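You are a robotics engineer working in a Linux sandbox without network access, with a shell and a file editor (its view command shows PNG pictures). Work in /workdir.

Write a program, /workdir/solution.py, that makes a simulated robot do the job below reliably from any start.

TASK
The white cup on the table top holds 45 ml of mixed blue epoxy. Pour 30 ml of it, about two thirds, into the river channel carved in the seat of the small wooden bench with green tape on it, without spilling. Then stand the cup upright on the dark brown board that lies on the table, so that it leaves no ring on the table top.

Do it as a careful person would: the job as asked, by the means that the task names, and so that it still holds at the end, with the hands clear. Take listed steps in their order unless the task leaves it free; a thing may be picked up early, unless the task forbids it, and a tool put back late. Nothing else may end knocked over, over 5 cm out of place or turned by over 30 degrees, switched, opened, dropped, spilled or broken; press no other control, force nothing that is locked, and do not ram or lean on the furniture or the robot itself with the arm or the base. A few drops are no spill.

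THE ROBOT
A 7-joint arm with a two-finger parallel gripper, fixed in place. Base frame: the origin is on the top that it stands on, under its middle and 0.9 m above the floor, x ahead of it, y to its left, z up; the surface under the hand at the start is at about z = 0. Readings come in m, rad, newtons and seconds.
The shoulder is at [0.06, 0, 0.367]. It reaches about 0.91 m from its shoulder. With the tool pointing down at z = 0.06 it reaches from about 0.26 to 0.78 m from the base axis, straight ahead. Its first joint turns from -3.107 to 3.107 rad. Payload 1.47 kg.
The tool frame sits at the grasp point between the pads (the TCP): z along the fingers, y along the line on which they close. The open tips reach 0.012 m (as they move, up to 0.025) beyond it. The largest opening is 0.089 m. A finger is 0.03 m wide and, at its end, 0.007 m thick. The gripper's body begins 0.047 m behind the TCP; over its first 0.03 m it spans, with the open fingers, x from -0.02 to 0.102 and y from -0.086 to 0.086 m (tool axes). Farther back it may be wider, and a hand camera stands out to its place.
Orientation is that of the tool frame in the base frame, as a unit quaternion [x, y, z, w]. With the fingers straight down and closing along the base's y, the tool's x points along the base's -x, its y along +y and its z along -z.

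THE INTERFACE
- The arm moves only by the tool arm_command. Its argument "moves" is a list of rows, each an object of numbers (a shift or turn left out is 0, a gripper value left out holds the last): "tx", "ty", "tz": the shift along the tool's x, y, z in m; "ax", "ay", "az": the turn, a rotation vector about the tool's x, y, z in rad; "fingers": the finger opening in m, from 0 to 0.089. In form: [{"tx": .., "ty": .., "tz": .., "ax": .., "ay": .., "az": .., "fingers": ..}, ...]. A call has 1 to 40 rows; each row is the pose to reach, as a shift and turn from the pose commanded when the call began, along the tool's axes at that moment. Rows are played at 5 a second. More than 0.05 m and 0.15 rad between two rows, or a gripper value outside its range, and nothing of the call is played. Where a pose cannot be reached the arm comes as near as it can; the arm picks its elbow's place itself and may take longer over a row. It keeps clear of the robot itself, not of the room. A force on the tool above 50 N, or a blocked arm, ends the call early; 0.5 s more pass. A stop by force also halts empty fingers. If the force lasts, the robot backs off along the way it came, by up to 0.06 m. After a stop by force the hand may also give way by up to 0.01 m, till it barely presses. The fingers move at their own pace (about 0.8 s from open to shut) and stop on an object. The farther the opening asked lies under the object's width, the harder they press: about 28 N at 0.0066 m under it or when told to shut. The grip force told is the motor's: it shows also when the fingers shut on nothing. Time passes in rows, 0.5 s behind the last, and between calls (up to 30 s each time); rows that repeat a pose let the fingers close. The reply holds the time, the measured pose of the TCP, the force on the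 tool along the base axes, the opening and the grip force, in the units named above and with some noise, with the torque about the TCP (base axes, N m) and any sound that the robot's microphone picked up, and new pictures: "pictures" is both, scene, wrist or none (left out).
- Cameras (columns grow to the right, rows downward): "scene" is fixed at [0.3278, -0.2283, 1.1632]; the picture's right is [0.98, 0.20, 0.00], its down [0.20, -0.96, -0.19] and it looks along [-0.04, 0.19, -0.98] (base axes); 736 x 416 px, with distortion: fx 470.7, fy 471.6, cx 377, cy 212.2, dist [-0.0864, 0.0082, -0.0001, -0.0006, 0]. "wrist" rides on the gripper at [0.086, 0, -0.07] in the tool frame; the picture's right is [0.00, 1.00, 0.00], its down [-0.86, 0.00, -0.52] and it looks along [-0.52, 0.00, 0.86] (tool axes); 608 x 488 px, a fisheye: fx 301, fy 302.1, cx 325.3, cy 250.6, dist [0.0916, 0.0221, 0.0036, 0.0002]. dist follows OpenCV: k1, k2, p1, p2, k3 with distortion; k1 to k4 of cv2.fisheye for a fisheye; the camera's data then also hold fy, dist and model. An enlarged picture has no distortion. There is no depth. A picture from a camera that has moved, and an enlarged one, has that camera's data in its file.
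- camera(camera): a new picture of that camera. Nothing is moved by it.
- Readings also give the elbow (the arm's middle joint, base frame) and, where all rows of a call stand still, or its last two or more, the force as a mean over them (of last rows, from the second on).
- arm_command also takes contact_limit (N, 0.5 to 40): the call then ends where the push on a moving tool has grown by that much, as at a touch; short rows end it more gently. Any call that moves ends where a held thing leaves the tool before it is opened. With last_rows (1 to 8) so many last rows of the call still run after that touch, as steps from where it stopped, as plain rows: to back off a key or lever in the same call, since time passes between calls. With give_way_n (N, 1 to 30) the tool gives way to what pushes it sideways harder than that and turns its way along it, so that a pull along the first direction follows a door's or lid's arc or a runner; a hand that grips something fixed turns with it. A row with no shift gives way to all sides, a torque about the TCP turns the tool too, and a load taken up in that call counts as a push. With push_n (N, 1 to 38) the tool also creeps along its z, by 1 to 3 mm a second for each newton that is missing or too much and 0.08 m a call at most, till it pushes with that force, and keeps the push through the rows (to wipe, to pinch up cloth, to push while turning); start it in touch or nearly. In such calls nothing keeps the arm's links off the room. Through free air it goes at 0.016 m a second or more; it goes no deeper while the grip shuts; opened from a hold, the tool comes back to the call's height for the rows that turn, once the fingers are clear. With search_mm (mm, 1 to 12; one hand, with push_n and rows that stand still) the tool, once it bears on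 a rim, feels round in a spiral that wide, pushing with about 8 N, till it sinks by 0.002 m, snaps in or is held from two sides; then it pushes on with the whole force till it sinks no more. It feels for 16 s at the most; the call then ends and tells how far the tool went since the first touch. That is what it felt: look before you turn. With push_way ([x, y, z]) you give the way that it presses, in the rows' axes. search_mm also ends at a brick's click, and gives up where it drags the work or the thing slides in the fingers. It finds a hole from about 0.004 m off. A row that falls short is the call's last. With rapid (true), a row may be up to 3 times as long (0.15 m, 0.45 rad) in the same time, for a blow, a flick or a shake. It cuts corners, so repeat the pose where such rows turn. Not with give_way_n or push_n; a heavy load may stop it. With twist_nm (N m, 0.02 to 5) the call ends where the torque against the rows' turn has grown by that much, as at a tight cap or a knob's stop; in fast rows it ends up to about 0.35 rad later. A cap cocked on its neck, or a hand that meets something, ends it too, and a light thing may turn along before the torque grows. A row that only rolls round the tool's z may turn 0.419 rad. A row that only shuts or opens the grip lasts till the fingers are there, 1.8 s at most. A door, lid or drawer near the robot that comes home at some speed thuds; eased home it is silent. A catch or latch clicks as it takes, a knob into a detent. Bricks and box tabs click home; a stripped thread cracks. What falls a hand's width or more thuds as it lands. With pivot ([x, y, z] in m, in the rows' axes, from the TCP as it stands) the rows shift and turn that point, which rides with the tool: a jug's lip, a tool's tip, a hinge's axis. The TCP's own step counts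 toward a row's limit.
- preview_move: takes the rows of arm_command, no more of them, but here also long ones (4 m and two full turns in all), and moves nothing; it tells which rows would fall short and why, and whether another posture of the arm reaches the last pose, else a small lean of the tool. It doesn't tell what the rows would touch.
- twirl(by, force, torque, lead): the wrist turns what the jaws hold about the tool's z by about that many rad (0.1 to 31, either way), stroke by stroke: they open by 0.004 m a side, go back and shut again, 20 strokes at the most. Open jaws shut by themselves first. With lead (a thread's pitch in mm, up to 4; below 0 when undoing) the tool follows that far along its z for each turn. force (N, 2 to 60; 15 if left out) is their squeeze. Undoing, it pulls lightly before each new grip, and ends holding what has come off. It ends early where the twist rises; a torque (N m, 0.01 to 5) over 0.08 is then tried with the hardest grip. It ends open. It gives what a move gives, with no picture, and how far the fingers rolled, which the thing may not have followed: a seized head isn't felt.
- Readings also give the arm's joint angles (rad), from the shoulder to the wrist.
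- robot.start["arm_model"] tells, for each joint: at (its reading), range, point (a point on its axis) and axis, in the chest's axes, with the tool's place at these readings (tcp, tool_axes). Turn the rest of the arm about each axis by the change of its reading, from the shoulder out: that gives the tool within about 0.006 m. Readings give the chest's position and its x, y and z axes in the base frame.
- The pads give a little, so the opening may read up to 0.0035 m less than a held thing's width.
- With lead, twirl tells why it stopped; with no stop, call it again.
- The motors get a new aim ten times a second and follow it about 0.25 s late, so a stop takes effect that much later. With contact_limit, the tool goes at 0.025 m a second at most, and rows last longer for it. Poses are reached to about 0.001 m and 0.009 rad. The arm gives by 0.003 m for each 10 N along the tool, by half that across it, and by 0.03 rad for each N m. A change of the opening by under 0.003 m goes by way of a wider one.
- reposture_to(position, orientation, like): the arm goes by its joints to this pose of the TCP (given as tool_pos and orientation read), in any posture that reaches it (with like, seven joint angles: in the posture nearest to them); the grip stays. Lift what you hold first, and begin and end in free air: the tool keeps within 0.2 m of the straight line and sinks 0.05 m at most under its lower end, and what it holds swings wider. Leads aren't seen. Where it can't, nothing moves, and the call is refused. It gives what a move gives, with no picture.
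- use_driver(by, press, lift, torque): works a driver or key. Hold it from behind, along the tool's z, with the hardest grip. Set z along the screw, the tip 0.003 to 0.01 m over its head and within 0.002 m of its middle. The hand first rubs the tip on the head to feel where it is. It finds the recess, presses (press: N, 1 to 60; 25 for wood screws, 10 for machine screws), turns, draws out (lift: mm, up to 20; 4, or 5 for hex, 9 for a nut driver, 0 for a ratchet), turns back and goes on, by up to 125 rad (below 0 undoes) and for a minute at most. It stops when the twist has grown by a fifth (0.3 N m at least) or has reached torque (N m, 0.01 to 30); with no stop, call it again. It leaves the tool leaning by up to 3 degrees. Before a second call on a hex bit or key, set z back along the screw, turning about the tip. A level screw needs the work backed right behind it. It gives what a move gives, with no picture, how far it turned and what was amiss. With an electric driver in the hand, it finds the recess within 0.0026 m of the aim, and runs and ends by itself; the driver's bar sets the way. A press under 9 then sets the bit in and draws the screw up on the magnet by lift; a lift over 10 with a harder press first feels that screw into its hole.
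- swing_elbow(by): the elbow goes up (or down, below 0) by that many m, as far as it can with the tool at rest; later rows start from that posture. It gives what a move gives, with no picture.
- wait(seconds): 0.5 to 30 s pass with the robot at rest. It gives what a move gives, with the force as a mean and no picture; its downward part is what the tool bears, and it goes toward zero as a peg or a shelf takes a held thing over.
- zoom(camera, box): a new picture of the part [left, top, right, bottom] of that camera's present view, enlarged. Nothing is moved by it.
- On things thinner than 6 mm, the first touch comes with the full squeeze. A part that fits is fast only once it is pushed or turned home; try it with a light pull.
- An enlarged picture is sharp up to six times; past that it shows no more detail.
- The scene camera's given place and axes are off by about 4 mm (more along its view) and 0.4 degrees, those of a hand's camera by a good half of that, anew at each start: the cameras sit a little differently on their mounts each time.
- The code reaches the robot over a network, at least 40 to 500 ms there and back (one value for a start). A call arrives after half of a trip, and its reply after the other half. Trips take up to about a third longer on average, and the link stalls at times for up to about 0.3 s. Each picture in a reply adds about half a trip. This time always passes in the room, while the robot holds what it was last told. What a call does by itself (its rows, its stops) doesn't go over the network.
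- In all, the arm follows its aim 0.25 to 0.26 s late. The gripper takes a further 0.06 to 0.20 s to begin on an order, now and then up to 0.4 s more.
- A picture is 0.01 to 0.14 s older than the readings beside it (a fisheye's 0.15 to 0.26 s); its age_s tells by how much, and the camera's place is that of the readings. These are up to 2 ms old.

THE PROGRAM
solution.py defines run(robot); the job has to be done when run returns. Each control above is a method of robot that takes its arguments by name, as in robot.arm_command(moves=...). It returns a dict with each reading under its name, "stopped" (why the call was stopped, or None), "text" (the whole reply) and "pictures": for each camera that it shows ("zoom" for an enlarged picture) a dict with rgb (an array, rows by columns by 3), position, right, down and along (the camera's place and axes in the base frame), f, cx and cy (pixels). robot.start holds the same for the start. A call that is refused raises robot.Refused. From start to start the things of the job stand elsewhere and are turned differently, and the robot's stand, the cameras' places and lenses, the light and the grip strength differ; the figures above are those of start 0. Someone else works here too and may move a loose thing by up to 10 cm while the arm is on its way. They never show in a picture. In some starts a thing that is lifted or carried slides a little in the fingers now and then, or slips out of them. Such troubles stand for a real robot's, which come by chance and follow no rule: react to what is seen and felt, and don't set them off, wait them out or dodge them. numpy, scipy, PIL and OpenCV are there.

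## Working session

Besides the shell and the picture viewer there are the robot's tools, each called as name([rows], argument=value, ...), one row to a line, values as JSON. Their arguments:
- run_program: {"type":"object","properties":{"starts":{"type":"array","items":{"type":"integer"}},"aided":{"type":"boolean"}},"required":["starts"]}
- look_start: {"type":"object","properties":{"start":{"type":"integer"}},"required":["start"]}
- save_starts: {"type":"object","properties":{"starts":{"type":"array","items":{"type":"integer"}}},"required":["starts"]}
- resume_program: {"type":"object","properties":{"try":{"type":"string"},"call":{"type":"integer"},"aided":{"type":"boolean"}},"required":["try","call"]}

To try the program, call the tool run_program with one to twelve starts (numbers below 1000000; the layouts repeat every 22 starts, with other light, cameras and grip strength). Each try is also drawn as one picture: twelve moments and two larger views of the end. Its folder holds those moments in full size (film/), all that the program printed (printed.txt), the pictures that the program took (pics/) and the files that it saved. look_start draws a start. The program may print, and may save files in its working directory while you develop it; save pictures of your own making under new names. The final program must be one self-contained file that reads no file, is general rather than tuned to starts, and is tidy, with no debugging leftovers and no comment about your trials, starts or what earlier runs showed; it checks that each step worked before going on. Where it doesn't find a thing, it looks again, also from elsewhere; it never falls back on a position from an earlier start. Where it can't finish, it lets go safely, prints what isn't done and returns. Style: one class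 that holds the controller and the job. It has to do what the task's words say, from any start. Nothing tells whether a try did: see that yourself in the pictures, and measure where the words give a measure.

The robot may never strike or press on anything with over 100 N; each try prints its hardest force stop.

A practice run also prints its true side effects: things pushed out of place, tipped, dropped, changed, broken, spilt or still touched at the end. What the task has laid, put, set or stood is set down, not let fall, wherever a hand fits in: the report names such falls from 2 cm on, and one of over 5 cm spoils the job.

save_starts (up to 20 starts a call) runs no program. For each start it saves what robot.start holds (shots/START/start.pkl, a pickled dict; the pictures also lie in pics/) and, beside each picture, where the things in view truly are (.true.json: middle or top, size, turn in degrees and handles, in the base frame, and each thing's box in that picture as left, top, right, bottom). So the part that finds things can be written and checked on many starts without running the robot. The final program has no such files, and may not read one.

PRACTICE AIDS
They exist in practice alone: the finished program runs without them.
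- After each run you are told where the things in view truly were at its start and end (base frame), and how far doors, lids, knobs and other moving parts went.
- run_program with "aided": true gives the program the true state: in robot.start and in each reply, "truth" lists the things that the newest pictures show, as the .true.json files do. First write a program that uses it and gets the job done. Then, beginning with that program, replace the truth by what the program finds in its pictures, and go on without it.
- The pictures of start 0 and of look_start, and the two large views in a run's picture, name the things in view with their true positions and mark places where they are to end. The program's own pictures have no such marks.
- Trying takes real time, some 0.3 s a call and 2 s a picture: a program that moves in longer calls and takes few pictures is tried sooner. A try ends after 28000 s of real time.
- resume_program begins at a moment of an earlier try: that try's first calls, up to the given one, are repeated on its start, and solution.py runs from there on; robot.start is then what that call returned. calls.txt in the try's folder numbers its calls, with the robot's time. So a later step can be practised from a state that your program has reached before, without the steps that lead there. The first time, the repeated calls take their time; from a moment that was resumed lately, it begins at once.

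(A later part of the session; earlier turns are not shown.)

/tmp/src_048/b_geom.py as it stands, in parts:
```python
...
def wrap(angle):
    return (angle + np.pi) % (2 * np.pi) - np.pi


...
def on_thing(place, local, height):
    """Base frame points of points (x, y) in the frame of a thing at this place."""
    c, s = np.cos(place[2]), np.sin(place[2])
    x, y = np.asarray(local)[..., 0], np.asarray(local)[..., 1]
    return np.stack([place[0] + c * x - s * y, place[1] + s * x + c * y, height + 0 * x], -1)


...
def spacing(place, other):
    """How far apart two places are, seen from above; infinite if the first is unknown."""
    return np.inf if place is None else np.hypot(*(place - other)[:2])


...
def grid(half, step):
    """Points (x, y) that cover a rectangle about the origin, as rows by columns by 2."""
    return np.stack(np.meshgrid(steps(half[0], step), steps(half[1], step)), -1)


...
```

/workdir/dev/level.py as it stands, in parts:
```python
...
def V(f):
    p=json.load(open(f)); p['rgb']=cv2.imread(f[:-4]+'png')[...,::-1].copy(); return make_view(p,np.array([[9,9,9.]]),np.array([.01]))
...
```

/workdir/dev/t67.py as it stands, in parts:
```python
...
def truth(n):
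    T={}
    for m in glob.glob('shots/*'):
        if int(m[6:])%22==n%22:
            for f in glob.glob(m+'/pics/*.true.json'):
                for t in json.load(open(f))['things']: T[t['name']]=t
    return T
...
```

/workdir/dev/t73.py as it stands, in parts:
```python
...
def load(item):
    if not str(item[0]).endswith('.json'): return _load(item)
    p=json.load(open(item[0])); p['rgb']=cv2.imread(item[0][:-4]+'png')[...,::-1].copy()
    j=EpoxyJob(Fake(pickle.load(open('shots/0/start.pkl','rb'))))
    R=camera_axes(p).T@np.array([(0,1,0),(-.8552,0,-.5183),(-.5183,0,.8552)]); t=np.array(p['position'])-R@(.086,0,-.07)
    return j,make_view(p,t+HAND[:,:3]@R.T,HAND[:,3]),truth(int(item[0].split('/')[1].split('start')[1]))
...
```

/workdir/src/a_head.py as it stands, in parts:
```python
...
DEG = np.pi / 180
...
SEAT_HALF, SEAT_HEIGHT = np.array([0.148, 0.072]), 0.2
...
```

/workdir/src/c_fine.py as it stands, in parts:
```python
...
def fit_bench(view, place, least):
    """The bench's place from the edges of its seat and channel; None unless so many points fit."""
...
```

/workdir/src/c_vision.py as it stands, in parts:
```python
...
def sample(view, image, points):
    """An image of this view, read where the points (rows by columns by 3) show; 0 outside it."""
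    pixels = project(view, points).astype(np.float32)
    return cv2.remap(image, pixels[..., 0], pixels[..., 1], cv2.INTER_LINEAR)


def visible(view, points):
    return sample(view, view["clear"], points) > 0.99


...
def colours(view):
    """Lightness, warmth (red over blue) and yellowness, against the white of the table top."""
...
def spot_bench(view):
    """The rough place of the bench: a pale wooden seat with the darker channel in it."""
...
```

run_program(starts=[160,161,162,163,164,165,166,167,168,169,170,171])

```text
start 160: the program ran to its end; ended at 148 s after 63 calls; force stops 0; side effects: none; picture: runs/056_start160/film.png
truly, at the start (base frame, m): mixing cup middle [0.48, 0.026, 0.047], turned -2.0 degrees; model bench middle [0.55, 0.484, 0.1], turned 51.0 degrees; walnut offcut middle [0.854, 0.259, 0.01], turned 120.0 degrees; rasp disc middle [0.276, 0.053, 0.101], turned to 0.0 degrees (shut 0.0, open 360.0)
truly, at the end (base frame, m): mixing cup middle [0.821, 0.246, 0.066], turned -67.0 degrees; model bench middle [0.55, 0.484, 0.1], turned 51.0 degrees; walnut offcut middle [0.854, 0.259, 0.01], turned 120.0 degrees; short tape strip middle [0.531, 0.353, 0.183], turned 51.0 degrees; long tape strip middle [0.63, 0.497, 0.178], turned 51.0 degrees
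truly, parts that move: rasp disc turns from 0 (shut) to 360 (open) degrees: 0 at the start, 0 to 0 on the way, 0 at the end; cam clamp lever turns from 0 (shut) to 90 (open) degrees: 0 at the start, 0 to 0 on the way, 0 at the end; tape tail turns from -8 (shut) to 120 (open) degrees: 0 at the start, 0 to 0 on the way, 0 at the end
Poured about 30 ml into the channel.
The cup stands on the board.

start 161: the program ran to its end; ended at 121 s after 60 calls; force stops 0; side effects: none; picture: runs/056_start161/film.png
truly, at the start (base frame, m): mixing cup middle [0.305, 0.255, 0.047], turned -136.0 degrees; model bench middle [0.456, 0.117, 0.1], turned -149.0 degrees; walnut offcut middle [0.269, 0.591, 0.01], turned -176.0 degrees; long tape strip middle [0.365, 0.145, 0.178], turned -149.0 degrees; short tape strip middle [0.522, 0.231, 0.183], turned -149.0 degrees
truly, at the end (base frame, m): mixing cup middle [0.272, 0.552, 0.066], turned -79.0 degrees; model bench middle [0.456, 0.117, 0.1], turned -149.0 degrees; walnut offcut middle [0.269, 0.591, 0.01], turned -176.0 degrees
truly, parts that move: rasp disc turns from 0 (shut) to 360 (open) degrees: 0 at the start, 0 to 0 on the way, 0 at the end; cam clamp lever turns from 0 (shut) to 90 (open) degrees: 0 at the start, 0 to 0 on the way, 0 at the end; tape tail turns from -8 (shut) to 120 (open) degrees: 0 at the start, 0 to 0 on the way, 0 at the end
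Poured about 30 ml into the channel.
The cup stands on the board.

start 162: the program ran to its end; ended at 129 s after 63 calls; force stops 0; side effects: none; picture: runs/056_start162/film.png
truly, at the start (base frame, m): mixing cup middle [0.625, -0.221, 0.047], turned -14.0 degrees; model bench middle [0.762, -0.046, 0.1], turned 166.0 degrees; walnut offcut middle [0.639, -0.341, 0.01], turned -93.0 degrees; rasp disc middle [0.283, -0.057, 0.101], turned to 0.0 degrees (shut 0.0, open 360.0); long tape strip middle [0.719, 0.039, 0.178], turned 166.0 degrees
truly, at the end (base frame, m): mixing cup middle [0.638, -0.337, 0.066], turned -23.0 degrees; model bench middle [0.762, -0.046, 0.1], turned 166.0 degrees; walnut offcut middle [0.639, -0.341, 0.01], turned -93.0 degrees
truly, parts that move: rasp disc turns from 0 (shut) to 360 (open) degrees: 0 at the start, 0 to 0 on the way, 0 at the end; cam clamp lever turns from 0 (shut) to 90 (open) degrees: 0 at the start, 0 to 0 on the way, 0 at the end; tape tail turns from -8 (shut) to 120 (open) degrees: 0 at the start, 0 to 0 on the way, 0 at the end
Poured about 30 ml into the channel.
The cup stands on the board.

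start 163: the program ran to its end; ended at 155 s after 65 calls; force stops 0; side effects: none; picture: runs/056_start163/film.png
truly, at the start (base frame, m): mixing cup middle [0.569, -0.169, 0.047], turned 108.0 degrees; model bench middle [0.764, -0.056, 0.1], turned -70.0 degrees; walnut offcut middle [0.622, -0.474, 0.01], turned 142.0 degrees; rasp disc middle [0.283, -0.057, 0.101], turned to 0.0 degrees (shut 0.0, open 360.0); short tape strip middle [0.657, 0.028, 0.183], turned -70.0 degrees; long tape strip middle [0.733, -0.136, 0.178], turned -70.0 degrees
truly, at the end (base frame, m): mixing cup middle [0.626, -0.474, 0.066], turned 35.0 degrees; model bench middle [0.764, -0.056, 0.1], turned -70.0 degrees; walnut offcut middle [0.622, -0.474, 0.01], turned 142.0 degrees; long tape strip middle [0.733, -0.136, 0.178], turned -70.0 degrees
truly, parts that move: rasp disc turns from 0 (shut) to 360 (open) degrees: 0 at the start, 0 to 0 on the way, 0 at the end; cam clamp lever turns from 0 (shut) to 90 (open) degrees: 0 at the start, 0 to 0 on the way, 0 at the end
Poured about 29 ml into the channel.
The cup stands on the board.

start 164: the program ran to its end; ended at 117 s after 62 calls; force stops 0; side effects: none; picture: runs/056_start164/film.png
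truly, at the start (base frame, m): mixing cup middle [0.586, 0.027, 0.047], turned -91.0 degrees; model bench middle [0.251, -0.23, 0.1], turned 9.0 degrees; walnut offcut middle [0.371, 0.096, 0.01], turned 169.0 degrees; long tape strip middle [0.32, -0.275, 0.178], turned 9.0 degrees; short tape strip middle [0.149, -0.317, 0.183], turned 9.0 degrees
truly, at the end (base frame, m): mixing cup middle [0.362, 0.07, 0.066], turned 161.0 degrees; model bench middle [0.251, -0.23, 0.1], turned 9.0 degrees; walnut offcut middle [0.371, 0.096, 0.01], turned 169.0 degrees; long tape strip middle [0.32, -0.275, 0.178], turned 9.0 degrees
truly, parts that move: rasp disc turns from 0 (shut) to 360 (open) degrees: 0 at the start, 0 to 0 on the way, 0 at the end; cam clamp lever turns from 0 (shut) to 90 (open) degrees: 0 at the start, 0 to 0 on the way, 0 at the end; grinder switch slides from 0 (shut) to 12 (open) mm: 0 at the start, 0 to 0 on the way, 0 at the end; tape tail turns from -8 (shut) to 120 (open) degrees: 0 at the start, 0 to 0 on the way, 0 at the end
Poured about 28 ml into the channel.
The cup stands on the board.

start 165: the program ran to its end; ended at 153 s after 62 calls; force stops 0; side effects: none; picture: runs/056_start165/film.png
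truly, at the start (base frame, m): mixing cup middle [0.735, -0.355, 0.047], turned -3.0 degrees; model bench middle [0.567, -0.076, 0.1], turned -153.0 degrees; walnut offcut middle [0.543, -0.502, 0.01], turned 98.0 degrees; long tape strip middle [0.481, -0.055, 0.178], turned -153.0 degrees
truly, at the end (base frame, m): mixing cup middle [0.541, -0.502, 0.066], turned -6.0 degrees; model bench middle [0.567, -0.076, 0.1], turned -153.0 degrees; walnut offcut middle [0.543, -0.502, 0.01], turned 97.0 degrees
truly, parts that move: rasp disc turns from 0 (shut) to 360 (open) degrees: 0 at the start, 0 to 0 on the way, 0 at the end; grinder switch slides from 0 (shut) to 12 (open) mm: 0 at the start, 0 to 0 on the way, 0 at the end; cam clamp lever turns from 0 (shut) to 90 (open) degrees: 0 at the start, 0 to 0 on the way, 0 at the end
Poured about 30 ml into the channel.
The cup stands on the board.

start 166: the program ran to its end; ended at 40 s after 17 calls; force stops 0; side effects: none; picture: runs/056_start166/film.png
truly, at the start (base frame, m): mixing cup middle [0.3, -0.468, 0.047], turned -172.0 degrees; model bench middle [0.55, -0.642, 0.1], turned -136.0 degrees; walnut offcut middle [0.19, -0.624, 0.01], turned 23.0 degrees
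truly, at the end (base frame, m): mixing cup middle [0.3, -0.468, 0.047], turned -172.0 degrees; model bench middle [0.55, -0.642, 0.1], turned -136.0 degrees; walnut offcut middle [0.19, -0.624, 0.01], turned 23.0 degrees; rasp disc middle [0.124, -0.205, 0.101], turned to 0.0 degrees (shut 0.0, open 360.0); cam clamp lever middle [-0.003, -0.317, 0.016], turned to 0.0 degrees (shut 0.0, open 90.0)
truly, parts that move: rasp disc turns from 0 (shut) to 360 (open) degrees: 0 at the start, 0 to 0 on the way, 0 at the end; cam clamp lever turns from 0 (shut) to 90 (open) degrees: 0 at the start, 0 to 0 on the way, 0 at the end
Trouble: found no bench.
Not done: 30 ml were to be poured; about 0 ml have left the cup.
Not done: the cup is not on the board.

start 167: the program ran to its end; ended at 120 s after 62 calls; force stops 0; side effects: none; picture: runs/056_start167/film.png
truly, at the start (base frame, m): mixing cup middle [0.272, 0.127, 0.047], turned 22.0 degrees; model bench middle [0.275, -0.257, 0.1], turned -175.0 degrees; walnut offcut middle [0.568, 0.153, 0.01], turned -71.0 degrees; short tape strip middle [0.382, -0.179, 0.183], turned -175.0 degrees; long tape strip middle [0.21, -0.208, 0.178], turned -175.0 degrees
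truly, at the end (base frame, m): mixing cup middle [0.568, 0.154, 0.066], turned 95.0 degrees; model bench middle [0.275, -0.257, 0.1], turned -175.0 degrees; walnut offcut middle [0.568, 0.153, 0.01], turned -71.0 degrees; cam clamp lever middle [0.778, 0.026, 0.016], turned to 0.0 degrees (shut 0.0, open 90.0)
truly, parts that move: tape tail turns from -8 (shut) to 120 (open) degrees: 0 at the start, 0 to 0 on the way, 0 at the end; cam clamp lever turns from 0 (shut) to 90 (open) degrees: 0 at the start, 0 to 0 on the way, 0 at the end; rasp disc turns from 0 (shut) to 360 (open) degrees: 0 at the start, 0 to 0 on the way, 0 at the end
Poured about 31 ml into the channel.
The cup stands on the board.

start 168: the program ran to its end; ended at 132 s after 60 calls; force stops 0; side effects: none; picture: runs/056_start168/film.png
truly, at the start (base frame, m): mixing cup middle [0.465, 0.027, 0.047], turned 48.0 degrees; model bench middle [0.336, -0.379, 0.1], turned 72.0 degrees; walnut offcut middle [0.292, 0.319, 0.01], turned 73.0 degrees; long tape strip middle [0.423, -0.339, 0.178], turned 72.0 degrees; short tape strip middle [0.363, -0.509, 0.183], turned 72.0 degrees
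truly, at the end (base frame, m): mixing cup middle [0.288, 0.321, 0.066], turned 58.0 degrees; model bench middle [0.336, -0.379, 0.1], turned 72.0 degrees; walnut offcut middle [0.292, 0.319, 0.01], turned 73.0 degrees
truly, parts that move: rasp disc turns from 0 (shut) to 360 (open) degrees: 0 at the start, 0 to 0 on the way, 0 at the end; cam clamp lever turns from 0 (shut) to 90 (open) degrees: 0 at the start, 0 to 0 on the way, 0 at the end; tape tail turns from -8 (shut) to 120 (open) degrees: 0 at the start, 0 to 0 on the way, 0 at the end
Poured about 30 ml into the channel.
The cup stands on the board.

start 169: the program ran to its end; ended at 176 s after 80 calls; force stops 0; side effects: none; picture: runs/056_start169/film.png
truly, at the start (base frame, m): mixing cup middle [0.473, -0.227, 0.047], turned 47.0 degrees; model bench middle [0.879, -0.205, 0.1], turned -108.0 degrees; walnut offcut middle [0.659, -0.563, 0.01], turned 116.0 degrees
truly, at the end (base frame, m): mixing cup middle [0.669, -0.561, 0.066], turned -42.0 degrees; model bench middle [0.879, -0.205, 0.1], turned -108.0 degrees; walnut offcut middle [0.659, -0.563, 0.01], turned 116.0 degrees; long tape strip middle [0.792, -0.244, 0.178], turned -108.0 degrees
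truly, parts that move: rasp disc turns from 0 (shut) to 360 (open) degrees: 0 at the start, 0 to 0 on the way, 0 at the end; cam clamp lever turns from 0 (shut) to 90 (open) degrees: 0 at the start, 0 to 0 on the way, 0 at the end; clamp drawer slides from 0 (shut) to 380 (open) mm: 0 at the start, 0 to 0 on the way, 0 at the end
Poured about 31 ml into the channel.
The cup stands on the board.

start 170: the program ran to its end; ended at 135 s after 62 calls; force stops 0; side effects: none; picture: runs/056_start170/film.png
truly, at the start (base frame, m): mixing cup middle [0.239, 0.287, 0.047], turned -141.0 degrees; model bench middle [0.49, 0.183, 0.1], turned 129.0 degrees; walnut offcut middle [0.266, 0.615, 0.01], turned 90.0 degrees
truly, at the end (base frame, m): mixing cup middle [0.227, 0.614, 0.066], turned -75.0 degrees; model bench middle [0.49, 0.183, 0.1], turned 129.0 degrees; walnut offcut middle [0.266, 0.615, 0.01], turned 90.0 degrees
truly, parts that move: cam clamp lever turns from 0 (shut) to 90 (open) degrees: 0 at the start, 0 to 0 on the way, 0 at the end; rasp disc turns from 0 (shut) to 360 (open) degrees: 0 at the start, 0 to 0 on the way, 0 at the end; tape tail turns from -8 (shut) to 120 (open) degrees: 0 at the start, 0 to 0 on the way, 0 at the end
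Poured about 30 ml into the channel.
The cup stands on the board.

start 171: the program ran to its end; ended at 138 s after 61 calls; force stops 0; side effects: none; picture: runs/056_start171/film.png
truly, at the start (base frame, m): mixing cup middle [0.368, 0.287, 0.047], turned 11.0 degrees; model bench middle [0.507, 0.042, 0.1], turned -42.0 degrees; walnut offcut middle [0.214, 0.409, 0.01], turned 149.0 degrees; short tape strip middle [0.378, 0.068, 0.183], turned -42.0 degrees
truly, at the end (base frame, m): mixing cup middle [0.208, 0.394, 0.066], turned 4.0 degrees; model bench middle [0.507, 0.042, 0.1], turned -42.0 degrees; walnut offcut middle [0.214, 0.409, 0.01], turned 149.0 degrees
truly, parts that move: rasp disc turns from 0 (shut) to 360 (open) degrees: 0 at the start, 0 to 0 on the way, 0 at the end; cam clamp lever turns from 0 (shut) to 90 (open) degrees: 0 at the start, 0 to 0 on the way, 0 at the end; grinder switch slides from 0 (shut) to 12 (open) mm: 0 at the start, 0 to 0 on the way, 0 at the end; tape tail turns from -8 (shut) to 120 (open) degrees: 0 at the start, 0 to 0 on the way, 0 at the end
Poured about 30 ml into the channel.
The cup stands on the board.
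```

```bash
cd /workdir; cat runs/056_start166/calls.txt | tr '\n' ';'; python - <<'E'
import cv2,glob,numpy as np
d='runs/056_start166/pics/'
S=[cv2.resize(cv2.imread(f),(530,300)) for f in sorted(glob.glob(d+'*scene.png'))[1:]]; W=[cv2.resize(cv2.imread(f),(530,400)) for f in sorted(glob.glob(d+'*wrist.png'))[1:]]
cv2.imwrite('out/t.png',np.vstack([np.hstack(S[:3]),np.hstack(S[3:6]),np.hstack(W[:3]),np.hstack(W[3:6])]))
E
cat > dev/t78.py <<'E'
import sys; sys.path.insert(0,'dev'); sys.path.insert(0,'.')
from t75 import *
from level import V
d=sys.argv[1]; T=truth(int(d.split('start')[1])); b=np.r_[T['model bench']['centre'][:2],T['model bench']['yaw']*DEG]
for f in sorted(glob.glob(d+'/pics/*.json'))[2:]:
    v=V(f) if 'scene' in f else load((f,'wrist'))[1]
    spot_bench(v); s,p=LAST[-1]; o=f'{f[-14:]} {np.round(v["position"],2)} vis {visible(v,on_thing(b,grid(SEAT_HALF,.01),.2)).mean():.2f} score {s:.2f} off {spacing(p,b):.3f} {wrap(p[2]-b[2]):.2f}'
    ok=fit_bench(v,b,70) is not None; _,seen,found=FO[-1]; n=len(seen)-70
    l,w,y=[np.median(sample(v,c,on_thing(b,grid(SEAT_HALF,.01),.2))) for c in colours(v)]
    print(o,ok,f'{found[:n].sum()}/{seen[:n].sum()} {found[n:].sum()}/{seen[n:].sum()} col {l:.2f} {w:.2f} {y:.2f}')
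E
echo; python dev/t78.py runs/056_start166
```

```text
1 0.2 s camera;2 0.7 s camera;3 9.0 s arm_command;4 9.3 s camera;5 9.7 s camera;6 16.4 s arm_command;7 16.7 s camera;8 17.2 s camera;9 24.1 s arm_command;10 24.4 s camera;11 24.9 s camera;12 31.5 s arm_command;13 31.8 s camera;14 32.2 s camera;15 36.5 s arm_command;16 37.8 s wait;17 39.4 s arm_command;
001_scene.json [ 0.1  -0.52  1.15] vis 1.00 score 0.71 off 0.380 -2.25 False 54/144 2/70 col -0.02 0.07 0.07
002_wrist.json [ 0.35 -0.13  0.51] vis 0.60 score 1.23 off 0.009 0.10 False 46/83 32/51 col -0.05 0.31 0.16
005_scene.json [ 0.1  -0.52  1.15] vis 1.00 score 0.71 off 0.380 -2.25 False 55/144 2/70 col -0.02 0.07 0.07
006_wrist.json [0.3  0.21 0.51] vis 0.00 score 0.87 off 1.216 0.10 False 0/0 0/0 col 0.00 0.00 0.00
009_scene.json [ 0.1  -0.52  1.15] vis 1.00 score 0.71 off 0.380 -2.25 False 54/144 2/70 col -0.02 0.07 0.07
010_wrist.json [ 0.38 -0.03  0.51] vis 0.00 score 0.63 off 0.230 -1.73 False 0/0 0/0 col 0.00 0.00 0.00
013_scene.json [ 0.1  -0.52  1.15] vis 1.00 score 0.73 off 0.380 -2.25 False 55/144 3/70 col -0.03 0.10 0.10
014_wrist.json [ 0.26 -0.25  0.51] vis 0.26 score 0.76 off 0.126 1.24 False 16/59 5/5 col -0.22 0.23 0.11
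017_scene.json [ 0.1  -0.52  1.15] vis 1.00 score 0.74 off 0.380 -2.25 False 59/144 14/70 col -0.05 0.13 0.13
018_wrist.json [ 0.05 -0.32  0.51] vis 0.06 score 0.65 off 0.147 1.94 False 17/20 0/1 col -1.08 0.14 0.08Traceback (most recent call last):
  File "<stdin>", line 4, in <module>
    return _nx.concatenate(arrs, 0, dtype=dtype, casting=casting)
           ~~~~~~~~~~~~~~~^^^^^^^^^^^^^^^^^^^^^^^^^^^^^^^^^^^^^^^
ValueError: all the input array dimensions except for the concatenation axis must match exactly, but along dimension 1, the array at index 0 has size 1590 and the array at index 1 has size 1060
```

View /workdir/out/t.png

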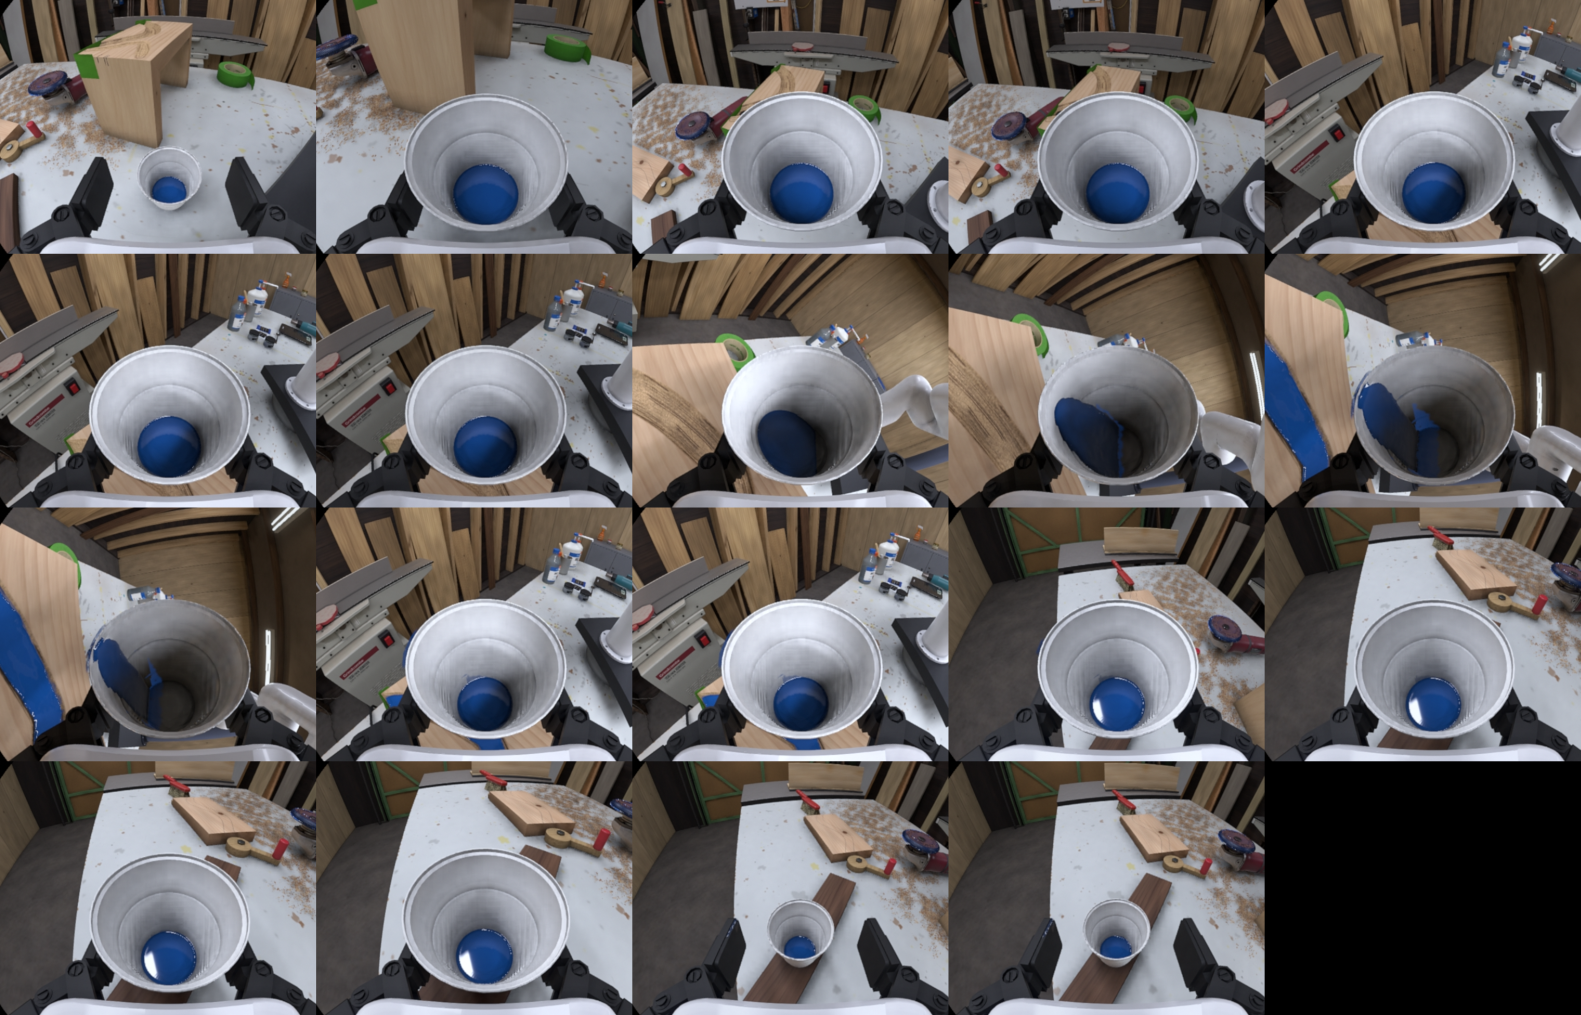

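```bash
cd /workdir; ls; ls runs | tail -15; cmp solution.py /tmp/plain_055.py && echo same; wc -l src/* solution.py; cat build.sh
```

```text
build.sh
dev
out
pics
runs
shots
solution.py
src
start0
055_start157
055_start158
055_start159
056_start160
056_start161
056_start162
056_start163
056_start164
056_start165
056_start166
056_start167
056_start168
056_start169
056_start170
056_start171
same
    93 src/a_head.py
   274 src/b_geom.py
   270 src/c_fine.py
   236 src/c_vision.py
   289 src/d_class.py
   187 src/e_plan.py
   287 src/f_job.py
  1636 solution.py
  3272 total
#!/bin/bash
# build.sh [dev file ...]
cd /workdir; cat src/a_head.py src/b_geom.py src/c_vision.py src/c_fine.py src/d_class.py src/e_plan.py src/f_job.py "$@" > solution.py; python3 -B -c "import solution"
```

```bash
cd /workdir; cat solution.py | sed -n 1,520p
```

```text
"""Pour 30 ml of epoxy into the bench's river channel, then stand the cup on the dark board."""

from contextlib import suppress

import cv2
import numpy as np
from scipy import fft, ndimage
from scipy.optimize import least_squares
from scipy.spatial.transform import Rotation, Slerp

# Lengths are in m, angles in rad and volumes in ml. A place on the table is (x, y, yaw).
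UP = np.array([0.0, 0.0, 1.0])
DEG = np.pi / 180

# The cup. Its frame has the origin under the middle of its foot and z along its axis.
CUP_HEIGHT, RIM_RADIUS, FOOT_RADIUS = 0.094, 0.0436, 0.028
RIDGE_DEPTH, RIDGE_RADIUS = 0.0332, 0.0363
FULL_ML, POUR_ML = 45.0, 30.0
# Height and radius of the epoxy's surface in the full cup, and how they change with each ml.
POOL_FULL, POOL_PER_ML = np.array([0.0209, 0.02969]), np.array([0.000417, 0.000063])
# Rings on the lip: how far inside and below its outer edge they lie, and how much a change of
# lightness and a change of hue across each speak for the lip being there.
RIM_TOP, RIM_WALL = (0.0007, 0.0003), (0.0044, 0.0032)
RIM_RINGS = ((0, 0), (0.00154, 0.0015), (0.00225, 0.00235), (0.00296, 0.0032), RIM_WALL)
RIM_WEIGHTS = ((0.6, 0.25), (0.4, -0.15), (-0.3, -0.35), (0.45, 0), (-0.2, -0.1))

# The bench and the board. Their frames have the origin in the middle and x along the length.
SEAT_HALF, SEAT_HEIGHT = np.array([0.148, 0.072]), 0.2
CHANNEL = np.array([(-0.126, -0.071), (-0.104, -0.041), (-0.076, -0.019), (-0.041, -0.003),
                    (-0.002, 0.007), (0.029, -0.004), (0.054, -0.028), (0.074, -0.051),
                    (0.089, -0.071)])
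CHANNEL_HALF = 0.018
BOARD_HALF, BOARD_HEIGHT = np.array([0.177, 0.0365]), 0.019

# The grip: the fingers lie nearly level, and the tapered cup hangs between the pads' upper edges.
# It is soft and would crack, so it is only lightly squeezed. The grip is never changed in the air,
# as a small change of the opening goes by way of a wider one.
GRIP_HEIGHT = 0.071
GRIP_IN_TOOL = np.array([0.015, 0.0, 0.005])
PITCHES = np.array([16, 25, 35]) * DEG
OPEN, SHUT = 0.089, 0.076
# Empty fingers read a grip force (N) under this.
NO_FORCE = 0.35
# By what share the cup narrows between the pads, at these grip forces.
GRIP_FORCES, OVALS = (2.5, 8), (0.025, 0.062)
STANDOFF = 0.05
CARRY_HEIGHT = 0.255
CLEAR_HEIGHT = 0.355

# The pour: the tilt at which so many ml stay in the cup after a dwell of so many seconds.
LEFT_ML = (6, 11, 15, 20, 26, 33, 45)
TILTS = np.array([83.6, 81.4, 79.9, 78.2, 75.9, 73.1, 68]) * DEG
DWELL = 8
# The cup is tipped over one finger, so that its weight does not twist it between the pads.
POUR_SIDE = 90 * DEG
AIM_TILT, DRIP_TILT, LAST_TILT = 45 * DEG, 55 * DEG, 83 * DEG
# The first pour aims a little short, as more can be added but none taken back.
SHORT_ML, TOLERANCE_ML = 0.4, 2.5

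# The robot as rows of balls: (joint, from, to, radius), from the shoulder with all joints at zero.
LINKS = (
    (0, (0, 0, -0.22), (0, 0, 0), 0.06),
    (1, (0, 0.085, 0), (0, 0.085, 0.12), 0.05),
    (2, (0, 0, 0.13), (0.0525, 0, 0.293), 0.055),
    (2, (0.0525, -0.07, 0.293), (0.0525, -0.07, 0.293), 0.055),
    (3, (-0.025, -0.07, 0.37), (-0.025, -0.07, 0.37), 0.05),
    (3, (-0.025, 0, 0.37), (-0.025, 0, 0.48), 0.05),
    (4, (-0.025, -0.04, 0.53), (-0.025, -0.065, 0.58), 0.036),
    (5, (-0.025, -0.055, 0.6355), (-0.025, 0.012, 0.6355), 0.048),
    (5, (-0.063, 0, 0.63), (-0.063, 0, 0.63), 0.05),
    (5, (-0.101, 0, 0.625), (-0.101, 0, 0.72), 0.049),
)
# The outline of an open finger as the hand's camera sees it, in the tool frame.
FINGER_EDGE = np.array([(0.0144, 0.053, -0.019), (0.0144, 0.0521, 0.011), (0.0144, 0.0452, 0.0118),
                        (-0.0146, 0.0444, 0.0113), (-0.0146, 0.0444, -0.019)])
# The hand as balls in the tool frame: (x, y, z, radius).
HAND = np.array([(0, 0, -0.08, 0.04), (0, 0, -0.12, 0.044), (0.086, 0, -0.075, 0.027),
                 (0.06, 0, -0.11, 0.025)]
                + [(0, side * y, z, r) for side in (-1, 1) for y, z, r in
                   ((0.046, 0.002, 0.017), (0.054, -0.025, 0.02), (0.066, -0.052, 0.022),
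                    (0.05, -0.08, 0.022))])
CUP_BALLS = np.array([(0, 0, 0.034, 0.034), (0, 0, 0.066, 0.04)]
                     + [(r * np.cos(a), r * np.sin(a), z, 0.002)
                        for r, z in ((FOOT_RADIUS, 0.002), (RIM_RADIUS, CUP_HEIGHT))
                        for a in np.arange(8) * np.pi / 4])
CUP_OUTLINE = np.vstack([CUP_BALLS, (0, 0, CUP_HEIGHT, 0.037)])
# The robot's own stand: a plate (middle, half sizes, top) and a mast with a box on top.
PLATE = ((-0.012, 0.04, 0.0), (0.14, 0.172), 0.1)
MAST = (-0.107, 0.169)
STRAIGHT_ELBOW, WRIST_LENGTH, WRIST_REACH = 0.4, 0.247, 0.72

# The space over the table in which other things may lie, as a grid of cells.
ROOM_CORNER, ROOM_CELL, ROOM_SHAPE = np.array([-0.4, -1.0, 0.005]), 0.0125, (124, 161, 20)


# ---------------------------------------------------------------- geometry

def wrap(angle):
    return (angle + np.pi) % (2 * np.pi) - np.pi


def heading(angle):
    """Level unit vectors at these angles from x."""
    angle = np.asarray(angle, float)
    return np.stack([np.cos(angle), np.sin(angle), np.zeros_like(angle)], -1)


def unit(vectors):
    return vectors / np.linalg.norm(vectors, axis=-1, keepdims=True)


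def turn(vectors):
    """Rotation matrices of an array of rotation vectors."""
    vectors = np.asarray(vectors, float)
    return Rotation.from_rotvec(vectors.reshape(-1, 3)).as_matrix().reshape(*vectors.shape, 3)


def about_z(angle):
    return turn(np.asarray(angle, float)[..., None] * UP)


def rotate(matrices, vectors):
    return (matrices @ np.asarray(vectors)[..., None])[..., 0]


def on_thing(place, local, height):
    """Base frame points of points (x, y) in the frame of a thing at this place."""
    c, s = np.cos(place[2]), np.sin(place[2])
    x, y = np.asarray(local)[..., 0], np.asarray(local)[..., 1]
    return np.stack([place[0] + c * x - s * y, place[1] + s * x + c * y, height + 0 * x], -1)


def in_thing(place, points):
    """The x and y of base frame points in the frame of a thing at this place."""
    c, s = np.cos(place[2]), np.sin(place[2])
    dx, dy = points[..., 0] - place[0], points[..., 1] - place[1]
    return c * dx + s * dy, c * dy - s * dx


def spacing(place, other):
    """How far apart two places are, seen from above; infinite if the first is unknown."""
    return np.inf if place is None else np.hypot(*(place - other)[:2])


def box_distance(points, place, half, top):
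    """Signed distance from a box that stands on the table."""
    x, y = in_thing(place, points)
    out = np.stack([abs(x) - half[0], abs(y) - half[1], points[..., 2] - top])
    return np.sqrt((np.maximum(out, 0) ** 2).sum(0)) + np.minimum(out.max(0), 0)


def post_distance(points, middle, radius, bottom, top):
    """Signed distance from an upright cylinder."""
    side = np.hypot(points[..., 0] - middle[0], points[..., 1] - middle[1]) - radius
    end = np.maximum(points[..., 2] - top, bottom - points[..., 2])
    return np.hypot(np.maximum(side, 0), np.maximum(end, 0)) + np.minimum(np.maximum(side, end), 0)


def steps(reach, step):
    return np.arange(-round(reach / step), round(reach / step) + 1) * step


def grid(half, step):
    """Points (x, y) that cover a rectangle about the origin, as rows by columns by 2."""
    return np.stack(np.meshgrid(steps(half[0], step), steps(half[1], step)), -1)


def ring(radius, height, count=48):
    return radius * heading(np.arange(count) * 2 * np.pi / count) + height * UP


def outline(half):
    """Points (x, y) round a rectangle about the origin, and the outward normal at each."""
    points, normals = [], []
    for normal in np.array([(1, 0), (0, 1), (-1, 0), (0, -1)]):
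        along = abs(normal[::-1])
        points.append(normal * half + steps(half @ along - 0.006, 0.006)[:, None] * along)
        normals.append(normal + 0 * points[-1])
    return np.vstack(points), np.vstack(normals)


def pool_of(volume):
    """Height and radius of the epoxy's surface in the upright cup."""
    return POOL_FULL + POOL_PER_ML * (volume - FULL_ML)


def tilt_for(volume):
    """The tilt that leaves this much in the cup."""
    return np.interp(volume, LEFT_ML, TILTS)


def left_at(tilt):
    """How much stays in the cup at this tilt."""
    return np.interp(-tilt, -TILTS, LEFT_ML)


def along_channel(share):
    """Point and direction of the channel's middle line, at a share of its length."""
    run = np.r_[0, np.cumsum(np.linalg.norm(np.diff(CHANNEL, axis=0), axis=1))]

    def point(s):
        return np.stack([np.interp(s, run / run[-1], column) for column in CHANNEL.T], -1)

    way = point(share + 0.04) - point(share - 0.04)
    return point(share), np.arctan2(way[..., 1], way[..., 0])


def along_board(board, point):
    """The spot for a cup, on the middle line of the board's top, that is nearest to a point."""
    return on_thing(board, (np.clip(in_thing(board, point)[0], -0.14, 0.14), 0), BOARD_HEIGHT)


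def channel_distance(local):
    """Distance of points of the seat from the channel's middle line."""
    offsets, runs = local[..., None, :] - CHANNEL[:-1], np.diff(CHANNEL, axis=0)
    share = np.clip((offsets * runs).sum(-1) / (runs ** 2).sum(-1), 0, 1)
    return np.linalg.norm(offsets - share[..., None] * runs, axis=-1).min(-1)


def shortfall(value, enough):
    """0 where a margin is enough, rising to 1 where it is nil."""
    return np.maximum(1 - value / enough, 0) ** 2


# ---------------------------------------------------------------- the arm's kinematics

def link_frames(arm, joints):
    """For rows of joint angles: each link's rotation and shift, and the joints' axes and points."""
    rotation = np.broadcast_to(np.eye(3), (len(joints), 3, 3))
    shift = np.zeros((len(joints), 3))
    frames, axes, points = [], [], []
    for axis, point, angle in zip(arm["axes"], arm["points"], joints.T):
        axes.append(rotation @ axis)
        points.append(rotation @ point + shift)
        cross = np.cross(np.eye(3), axis)
        angle = angle[:, None, None]
        rotation = rotation @ (np.eye(3) + np.sin(angle) * cross
                               + (1 - np.cos(angle)) * (cross @ cross))
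        shift = points[-1] - rotation @ point
        frames.append((rotation, shift))
    return frames, np.stack(axes, 1), np.stack(points, 1)


def read_arm(start):
    """The arm's axes, tool and balls with all joints at zero, in the base frame."""
    model = start["arm_model"]
    axes = np.array(model["axis"])
    chest = np.array(start["chest position"])
    arm = {"axes": axes / np.linalg.norm(axes, axis=1, keepdims=True),
           "points": np.array(model["point"]) + chest}
    frames, axes, points = link_frames(arm, -np.array([model["at"]]))
    rotation, shift = frames[-1][0][0], frames[-1][1][0]
    tool = Rotation.from_matrix(np.array(model["tool_axes"]).T).as_matrix()
    balls = np.array([(joint, *(points[0, 0] + middle), radius) for joint, a, b, radius in LINKS
                      for middle in np.linspace(a, b, 1 + int(np.ceil(
                          np.linalg.norm(np.subtract(a, b)) / 0.055)))])
    return {"axes": axes[0], "points": points[0], "limits": np.array(model["range"]),
            "tcp": rotation @ (model["tcp"] + chest) + shift, "tool": rotation @ tool,
            "owner": balls[:, 0].astype(int), "balls": balls[:, 1:]}


def step_toward(arm, joints, position, orientation, damping=1e-5):
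    """The least joint motion toward tool poses, as the arm makes it, and the error before it."""
    frames, axes, points = link_frames(arm, joints)
    rotation, shift = frames[-1]
    tcp = rotation @ arm["tcp"] + shift
    off = orientation @ (rotation @ arm["tool"]).transpose(0, 2, 1)
    twist = np.stack([off[:, 2, 1] - off[:, 1, 2], off[:, 0, 2] - off[:, 2, 0],
                      off[:, 1, 0] - off[:, 0, 1]], 1) / 2
    angle = np.arctan2(np.linalg.norm(twist, axis=1), (np.trace(off, axis1=1, axis2=2) - 1) / 2)
    twist *= (angle / np.maximum(np.sin(angle), 1e-9))[:, None]
    error = np.concatenate([position - tcp, twist], 1)
    effect = np.concatenate([np.cross(axes, tcp[:, None] - points), axes], 2)
    normal = effect.transpose(0, 2, 1) @ effect + damping * np.eye(6)
    motion = (effect @ np.linalg.solve(normal, error[..., None]))[..., 0]
    return np.clip(motion, -0.4, 0.4), np.linalg.norm(error[:, :3], axis=1) + 0.15 * angle


def body_balls(arm, joints, hand):
    """Middles of the links' balls, then of the hand's, for rows of joint angles; and the radii."""
    frames = link_frames(arm, joints)[0]
    in_zero = np.vstack([arm["balls"][:, :3], arm["tcp"] + hand[:, :3] @ arm["tool"].T])
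    owner = np.r_[arm["owner"], np.full(len(hand), 6)]
    middles = [in_zero[owner == joint] @ rotation.transpose(0, 2, 1) + shift[:, None]
               for joint, (rotation, shift) in enumerate(frames)]
    return np.concatenate(middles, 1), np.r_[arm["balls"][:, 3], hand[:, 3]]


# ---------------------------------------------------------------- poses of the cup and the tool
# A hold is the tool's (position, orientation) in the cup's frame. A path is (positions,
# orientations), with one row for each candidate and one column for each step.

def hold_at(pitch):
    """The hold with the fingers pointing this far below level and the camera above the cup."""
    c, s = np.cos(pitch), np.sin(pitch)
    orientation = np.array([[s, 0, c], [0, -1, 0], [c, 0, -s]])
    return GRIP_HEIGHT * UP - orientation @ GRIP_IN_TOOL, orientation


def lean_for(hold):
    """The turn about the cup's foot, as a vector, that keeps the wrist off the table."""
    return np.array([0, max(PITCHES[0] + np.arcsin(hold[1][2, 2]), 0), 0])


def tool_for(hold, foot, attitude):
    return foot + attitude @ hold[0], attitude @ hold[1]


def hand_with_cup(hold, balls=CUP_BALLS):
    return np.vstack([HAND, np.column_stack([(balls[:, :3] - hold[0]) @ hold[1], balls[:, 3]])])


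def join(*paths):
    return tuple(np.concatenate(parts, 1) for parts in zip(*paths))


def backward(path):
    return path[0][:, ::-1], path[1][:, ::-1]


def lift_path(hold, foot, facing, heights):
    """The upright cup, at each of these heights over its foot's place."""
    feet = foot[:, None] * (1, 1, 0) + np.asarray(heights)[:, None] * UP
    return tool_for(hold, feet, about_z(facing[:, None] + 0 * feet[..., 0]))


def leave_path(hold, foot, facing):
    """The open hand, from round the standing cup, back along its fingers and then up."""
    position, orientation = tool_for(hold, foot, about_z(facing))
    back = position[:, None] - orientation[:, None, :, 2] * np.linspace(0, STANDOFF, 3)[:, None]
    rise = np.linspace(0, 1, 6)[1:, None] * (CLEAR_HEIGHT - back[:, -1:, 2:]) * UP
    positions = np.concatenate([back, back[:, -1:] + rise], 1)
    return positions, np.repeat(orientation[:, None], positions.shape[1], 1)


def carry_path(hold, shoulder, foot, facing, to_foot, to_facing, lean=(0, 0, 0)):
    """The cup on an arc round the robot to each of some places, from upright to this lean."""
    share = np.linspace(0, 1, 15)[1:]

    def polar(point):
        x, y = point[..., 0] - shoulder[0], point[..., 1] - shoulder[1]
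        return np.hypot(x, y), np.arctan2(y, x)

    def blend(a, b):
        return a + (b - a)[:, None] * share

    (radius, bearing), (to_radius, to_bearing) = polar(foot), polar(to_foot)
    bearings = blend(bearing, to_bearing)
    across = wrap(facing - bearing)
    facings = bearings + blend(across, across + wrap(to_facing - to_bearing - across))
    feet = (shoulder * (1, 1, 0) + blend(radius, to_radius)[..., None] * heading(bearings)
            + blend(foot[2], to_foot[:, 2])[..., None] * UP)
    return tool_for(hold, feet, about_z(facings) @ turn(share[:, None] * lean))


def tilt_path(hold, target, way, facing, tilts):
    """The cup tipped toward `way` by each tilt, its lip over the target and as low as is safe."""
    tilts = np.asarray(tilts, float)
    attitude = (turn(heading(way + np.pi / 2)[:, None] * tilts[:, None])
                @ about_z(facing)[:, None])
    lip = RIM_RADIUS * heading(way - facing) + CUP_HEIGHT * UP
    balls = np.vstack([np.column_stack([hold[0] + HAND[:, :3] @ hold[1].T, HAND[:, 3]]), CUP_BALLS])
    lowest = (attitude[..., 2, :] @ balls[:, :3].T - balls[:, 3]).min(-1)
    gap = np.interp(tilts, (0, 50 * DEG), (CARRY_HEIGHT - SEAT_HEIGHT, 0.018))
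    foot = target[:, None] - rotate(attitude, lip[:, None])
    foot[..., 2] = SEAT_HEIGHT + gap - lowest
    return tool_for(hold, foot, attitude)


# ---------------------------------------------------------------- pictures
# A view is a camera's picture with "log" (its colours' logarithms) and "clear" (1 where the
# robot and what it holds do not block the sight).

def camera_axes(view):
    return np.array([view["right"], view["down"], view["along"]], float)


def focal(view):
    return np.array([view["f"], view.get("fy", view["f"])], float)


def project(view, points):
    """Pixels of base frame points."""
    seen = (points - view["position"]) @ camera_axes(view).T
    if view.get("model") == "fisheye":
        side = np.hypot(seen[..., 0], seen[..., 1]) + 1e-12
        angle = np.arctan2(side, seen[..., 2])
        bent = angle * np.polyval(np.r_[view["dist"][::-1], 1], angle ** 2)
        flat = seen[..., :2] * (bent / side)[..., None]
    else:
        flat = seen[..., :2] / np.maximum(seen[..., 2:], 1e-3)
        if view.get("dist") is not None:
            k1, k2, _, _, k3 = view["dist"]
            square = np.minimum((flat ** 2).sum(-1, keepdims=True), 2.0)
            flat = flat * np.polyval([k3, k2, k1, 1], square)
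    return flat * focal(view) + (view["cx"], view["cy"])


def rays(view, pixels):
    """Unit directions, in the base frame, of pixels."""
    flat = ((pixels - (view["cx"], view["cy"])) / focal(view)).reshape(-1, 1, 2)
    if view.get("model") == "fisheye":
        flat = cv2.fisheye.undistortPoints(flat, np.eye(3), np.array(view["dist"], float))
    elif view.get("dist") is not None:
        flat = cv2.undistortPoints(flat, np.eye(3), np.array(view["dist"], float))
    flat = flat.reshape(pixels.shape)
    ways = np.concatenate([flat, np.ones_like(flat[..., :1])], -1) @ camera_axes(view)
    return ways / np.linalg.norm(ways, axis=-1, keepdims=True)


def blocked(eye, ways, middles, radii):
    """Which lines of sight from the eye pass through one of the balls."""
    offsets = middles - eye
    distance = np.linalg.norm(offsets, axis=-1)
    outside = distance > radii + 0.012
    cone = np.sqrt(1 - (radii[outside] / distance[outside]) ** 2)
    return (ways @ (offsets[outside] / distance[outside, None]).T > cone).any(-1)


def make_view(picture, middles, radii):
    """A view of a picture, or of another view, in which these balls block the sight."""
    view = dict(picture, position=np.array(picture["position"], float))
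    height, width = picture["rgb"].shape[:2]
    pixels = np.stack(np.meshgrid(np.linspace(1.5, width - 2.5, width // 4),
                                  np.linspace(1.5, height - 2.5, height // 4)), -1)
    clear = ~blocked(view["position"], rays(view, pixels), middles, radii + 0.004)
    view["clear"] = cv2.resize(clear.astype(np.float32), (width, height)) * picture.get("clear", 1)
    view["clear"][picture["rgb"].max(-1) < 3] = 0
    view["log"] = np.log(picture["rgb"].astype(np.float32) + 8)
    return view


def sample(view, image, points):
    """An image of this view, read where the points (rows by columns by 3) show; 0 outside it."""
    pixels = project(view, points).astype(np.float32)
    return cv2.remap(image, pixels[..., 0], pixels[..., 1], cv2.INTER_LINEAR)


def visible(view, points):
    return sample(view, view["clear"], points) > 0.99


def blur(image, sigma):
    return cv2.GaussianBlur(image, (0, 0), sigma)


def ramp(value, low, high):
    return np.clip((value - low) / (high - low), 0, 1)


def score_of(finding):
    """The score that a finding begins with."""
    return finding[0]


def box_round(view, points):
    """The part of the picture that shows these points, or None where they lie outside it."""
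    pixels = project(view, points).reshape(-1, 2)
    size = np.array(view["rgb"].shape[1::-1])
    low, high = np.maximum(pixels.min(0), 0), np.minimum(pixels.max(0), size - 1)
    return [int(v) for v in (*low, *high)] if (high - low).min() > 20 else None


def colours(view):
    """Lightness, warmth (red over blue) and yellowness, against the white of the table top."""
    log = blur(view["log"], 0.7)
    light, spread = log.mean(-1), np.ptp(log, axis=-1)
    plain = (view["clear"] > 0.99) & (spread < 0.22)
    plain |= not plain.any()
    white = np.median(log[plain & (light >= np.percentile(light[plain], 90) - 0.3)], 0)
    red, green, blue = np.moveaxis(log - white.astype(np.float32), -1, 0)
    return (red + green + blue) / 3, red - blue, green - blue


# ---------------------------------------------------------------- finding things on the table

def search_table(view, height, images, shapes, judge, yaws):
    """The best place for a flat shape at this height, and its score.

    `shapes` gives masks for points in the thing's frame. `judge` scores the images' means
    under them, and gets the share of the first mask that is in sight.
    """
    plane = on_thing((0.5, 0, 0), grid((0.75, 0.95), 0.007), height)
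    patch = grid((0.2, 0.2), 0.007)
    size = [fft.next_fast_len(n + len(patch), True) for n in plane.shape[:2]]
    middle = tuple(slice(len(patch) // 2, len(patch) // 2 + n) for n in plane.shape[:2])
    seen = visible(view, plane).astype(np.float32)
    layers = fft.rfft2([sample(view, blur(image.astype(np.float32), 1), plane) * seen
                        for image in images] + [seen], size)
    best = (-np.inf, None)
    for yaw in yaws:
        masks = np.array(shapes(on_thing((0, 0, -yaw), -patch, 0)[..., :2]), np.float32)
        masks = fft.rfft2(masks / masks.sum((1, 2), keepdims=True), size)

        def spread(layer, mask):
            return fft.irfft2(layers[layer] * masks[mask], size)[middle]

        shares = [spread(-1, mask) for mask in range(len(masks))]
        score = judge(lambda layer, mask: spread(layer, mask) / np.maximum(shares[mask], 0.05),
                      shares[0])
        cell = np.unravel_index(score.argmax(), score.shape)
        best = max(best, (float(score[cell]), np.r_[plane[cell][:2], yaw]), key=score_of)
    return best


def beyond(local, half):
    return (abs(local) - half).max(-1)


def spot_bench(view):
    """The rough place of the bench: a pale wooden seat with the darker channel in it."""
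    light, warm, yellow = colours(view)
    wood = ramp(warm, 0.15, 0.26) * ramp(light, -0.95, -0.7) * ramp(yellow, 0.03, 0.1)

    def shapes(local):
        out, off = beyond(local, SEAT_HALF), channel_distance(local)
        inside = out < -0.004
        return (inside, (out > 0.004) & (out < 0.02), inside & (off < CHANNEL_HALF),
                inside & (off > CHANNEL_HALF + 0.003) & (off < CHANNEL_HALF + 0.02))
```

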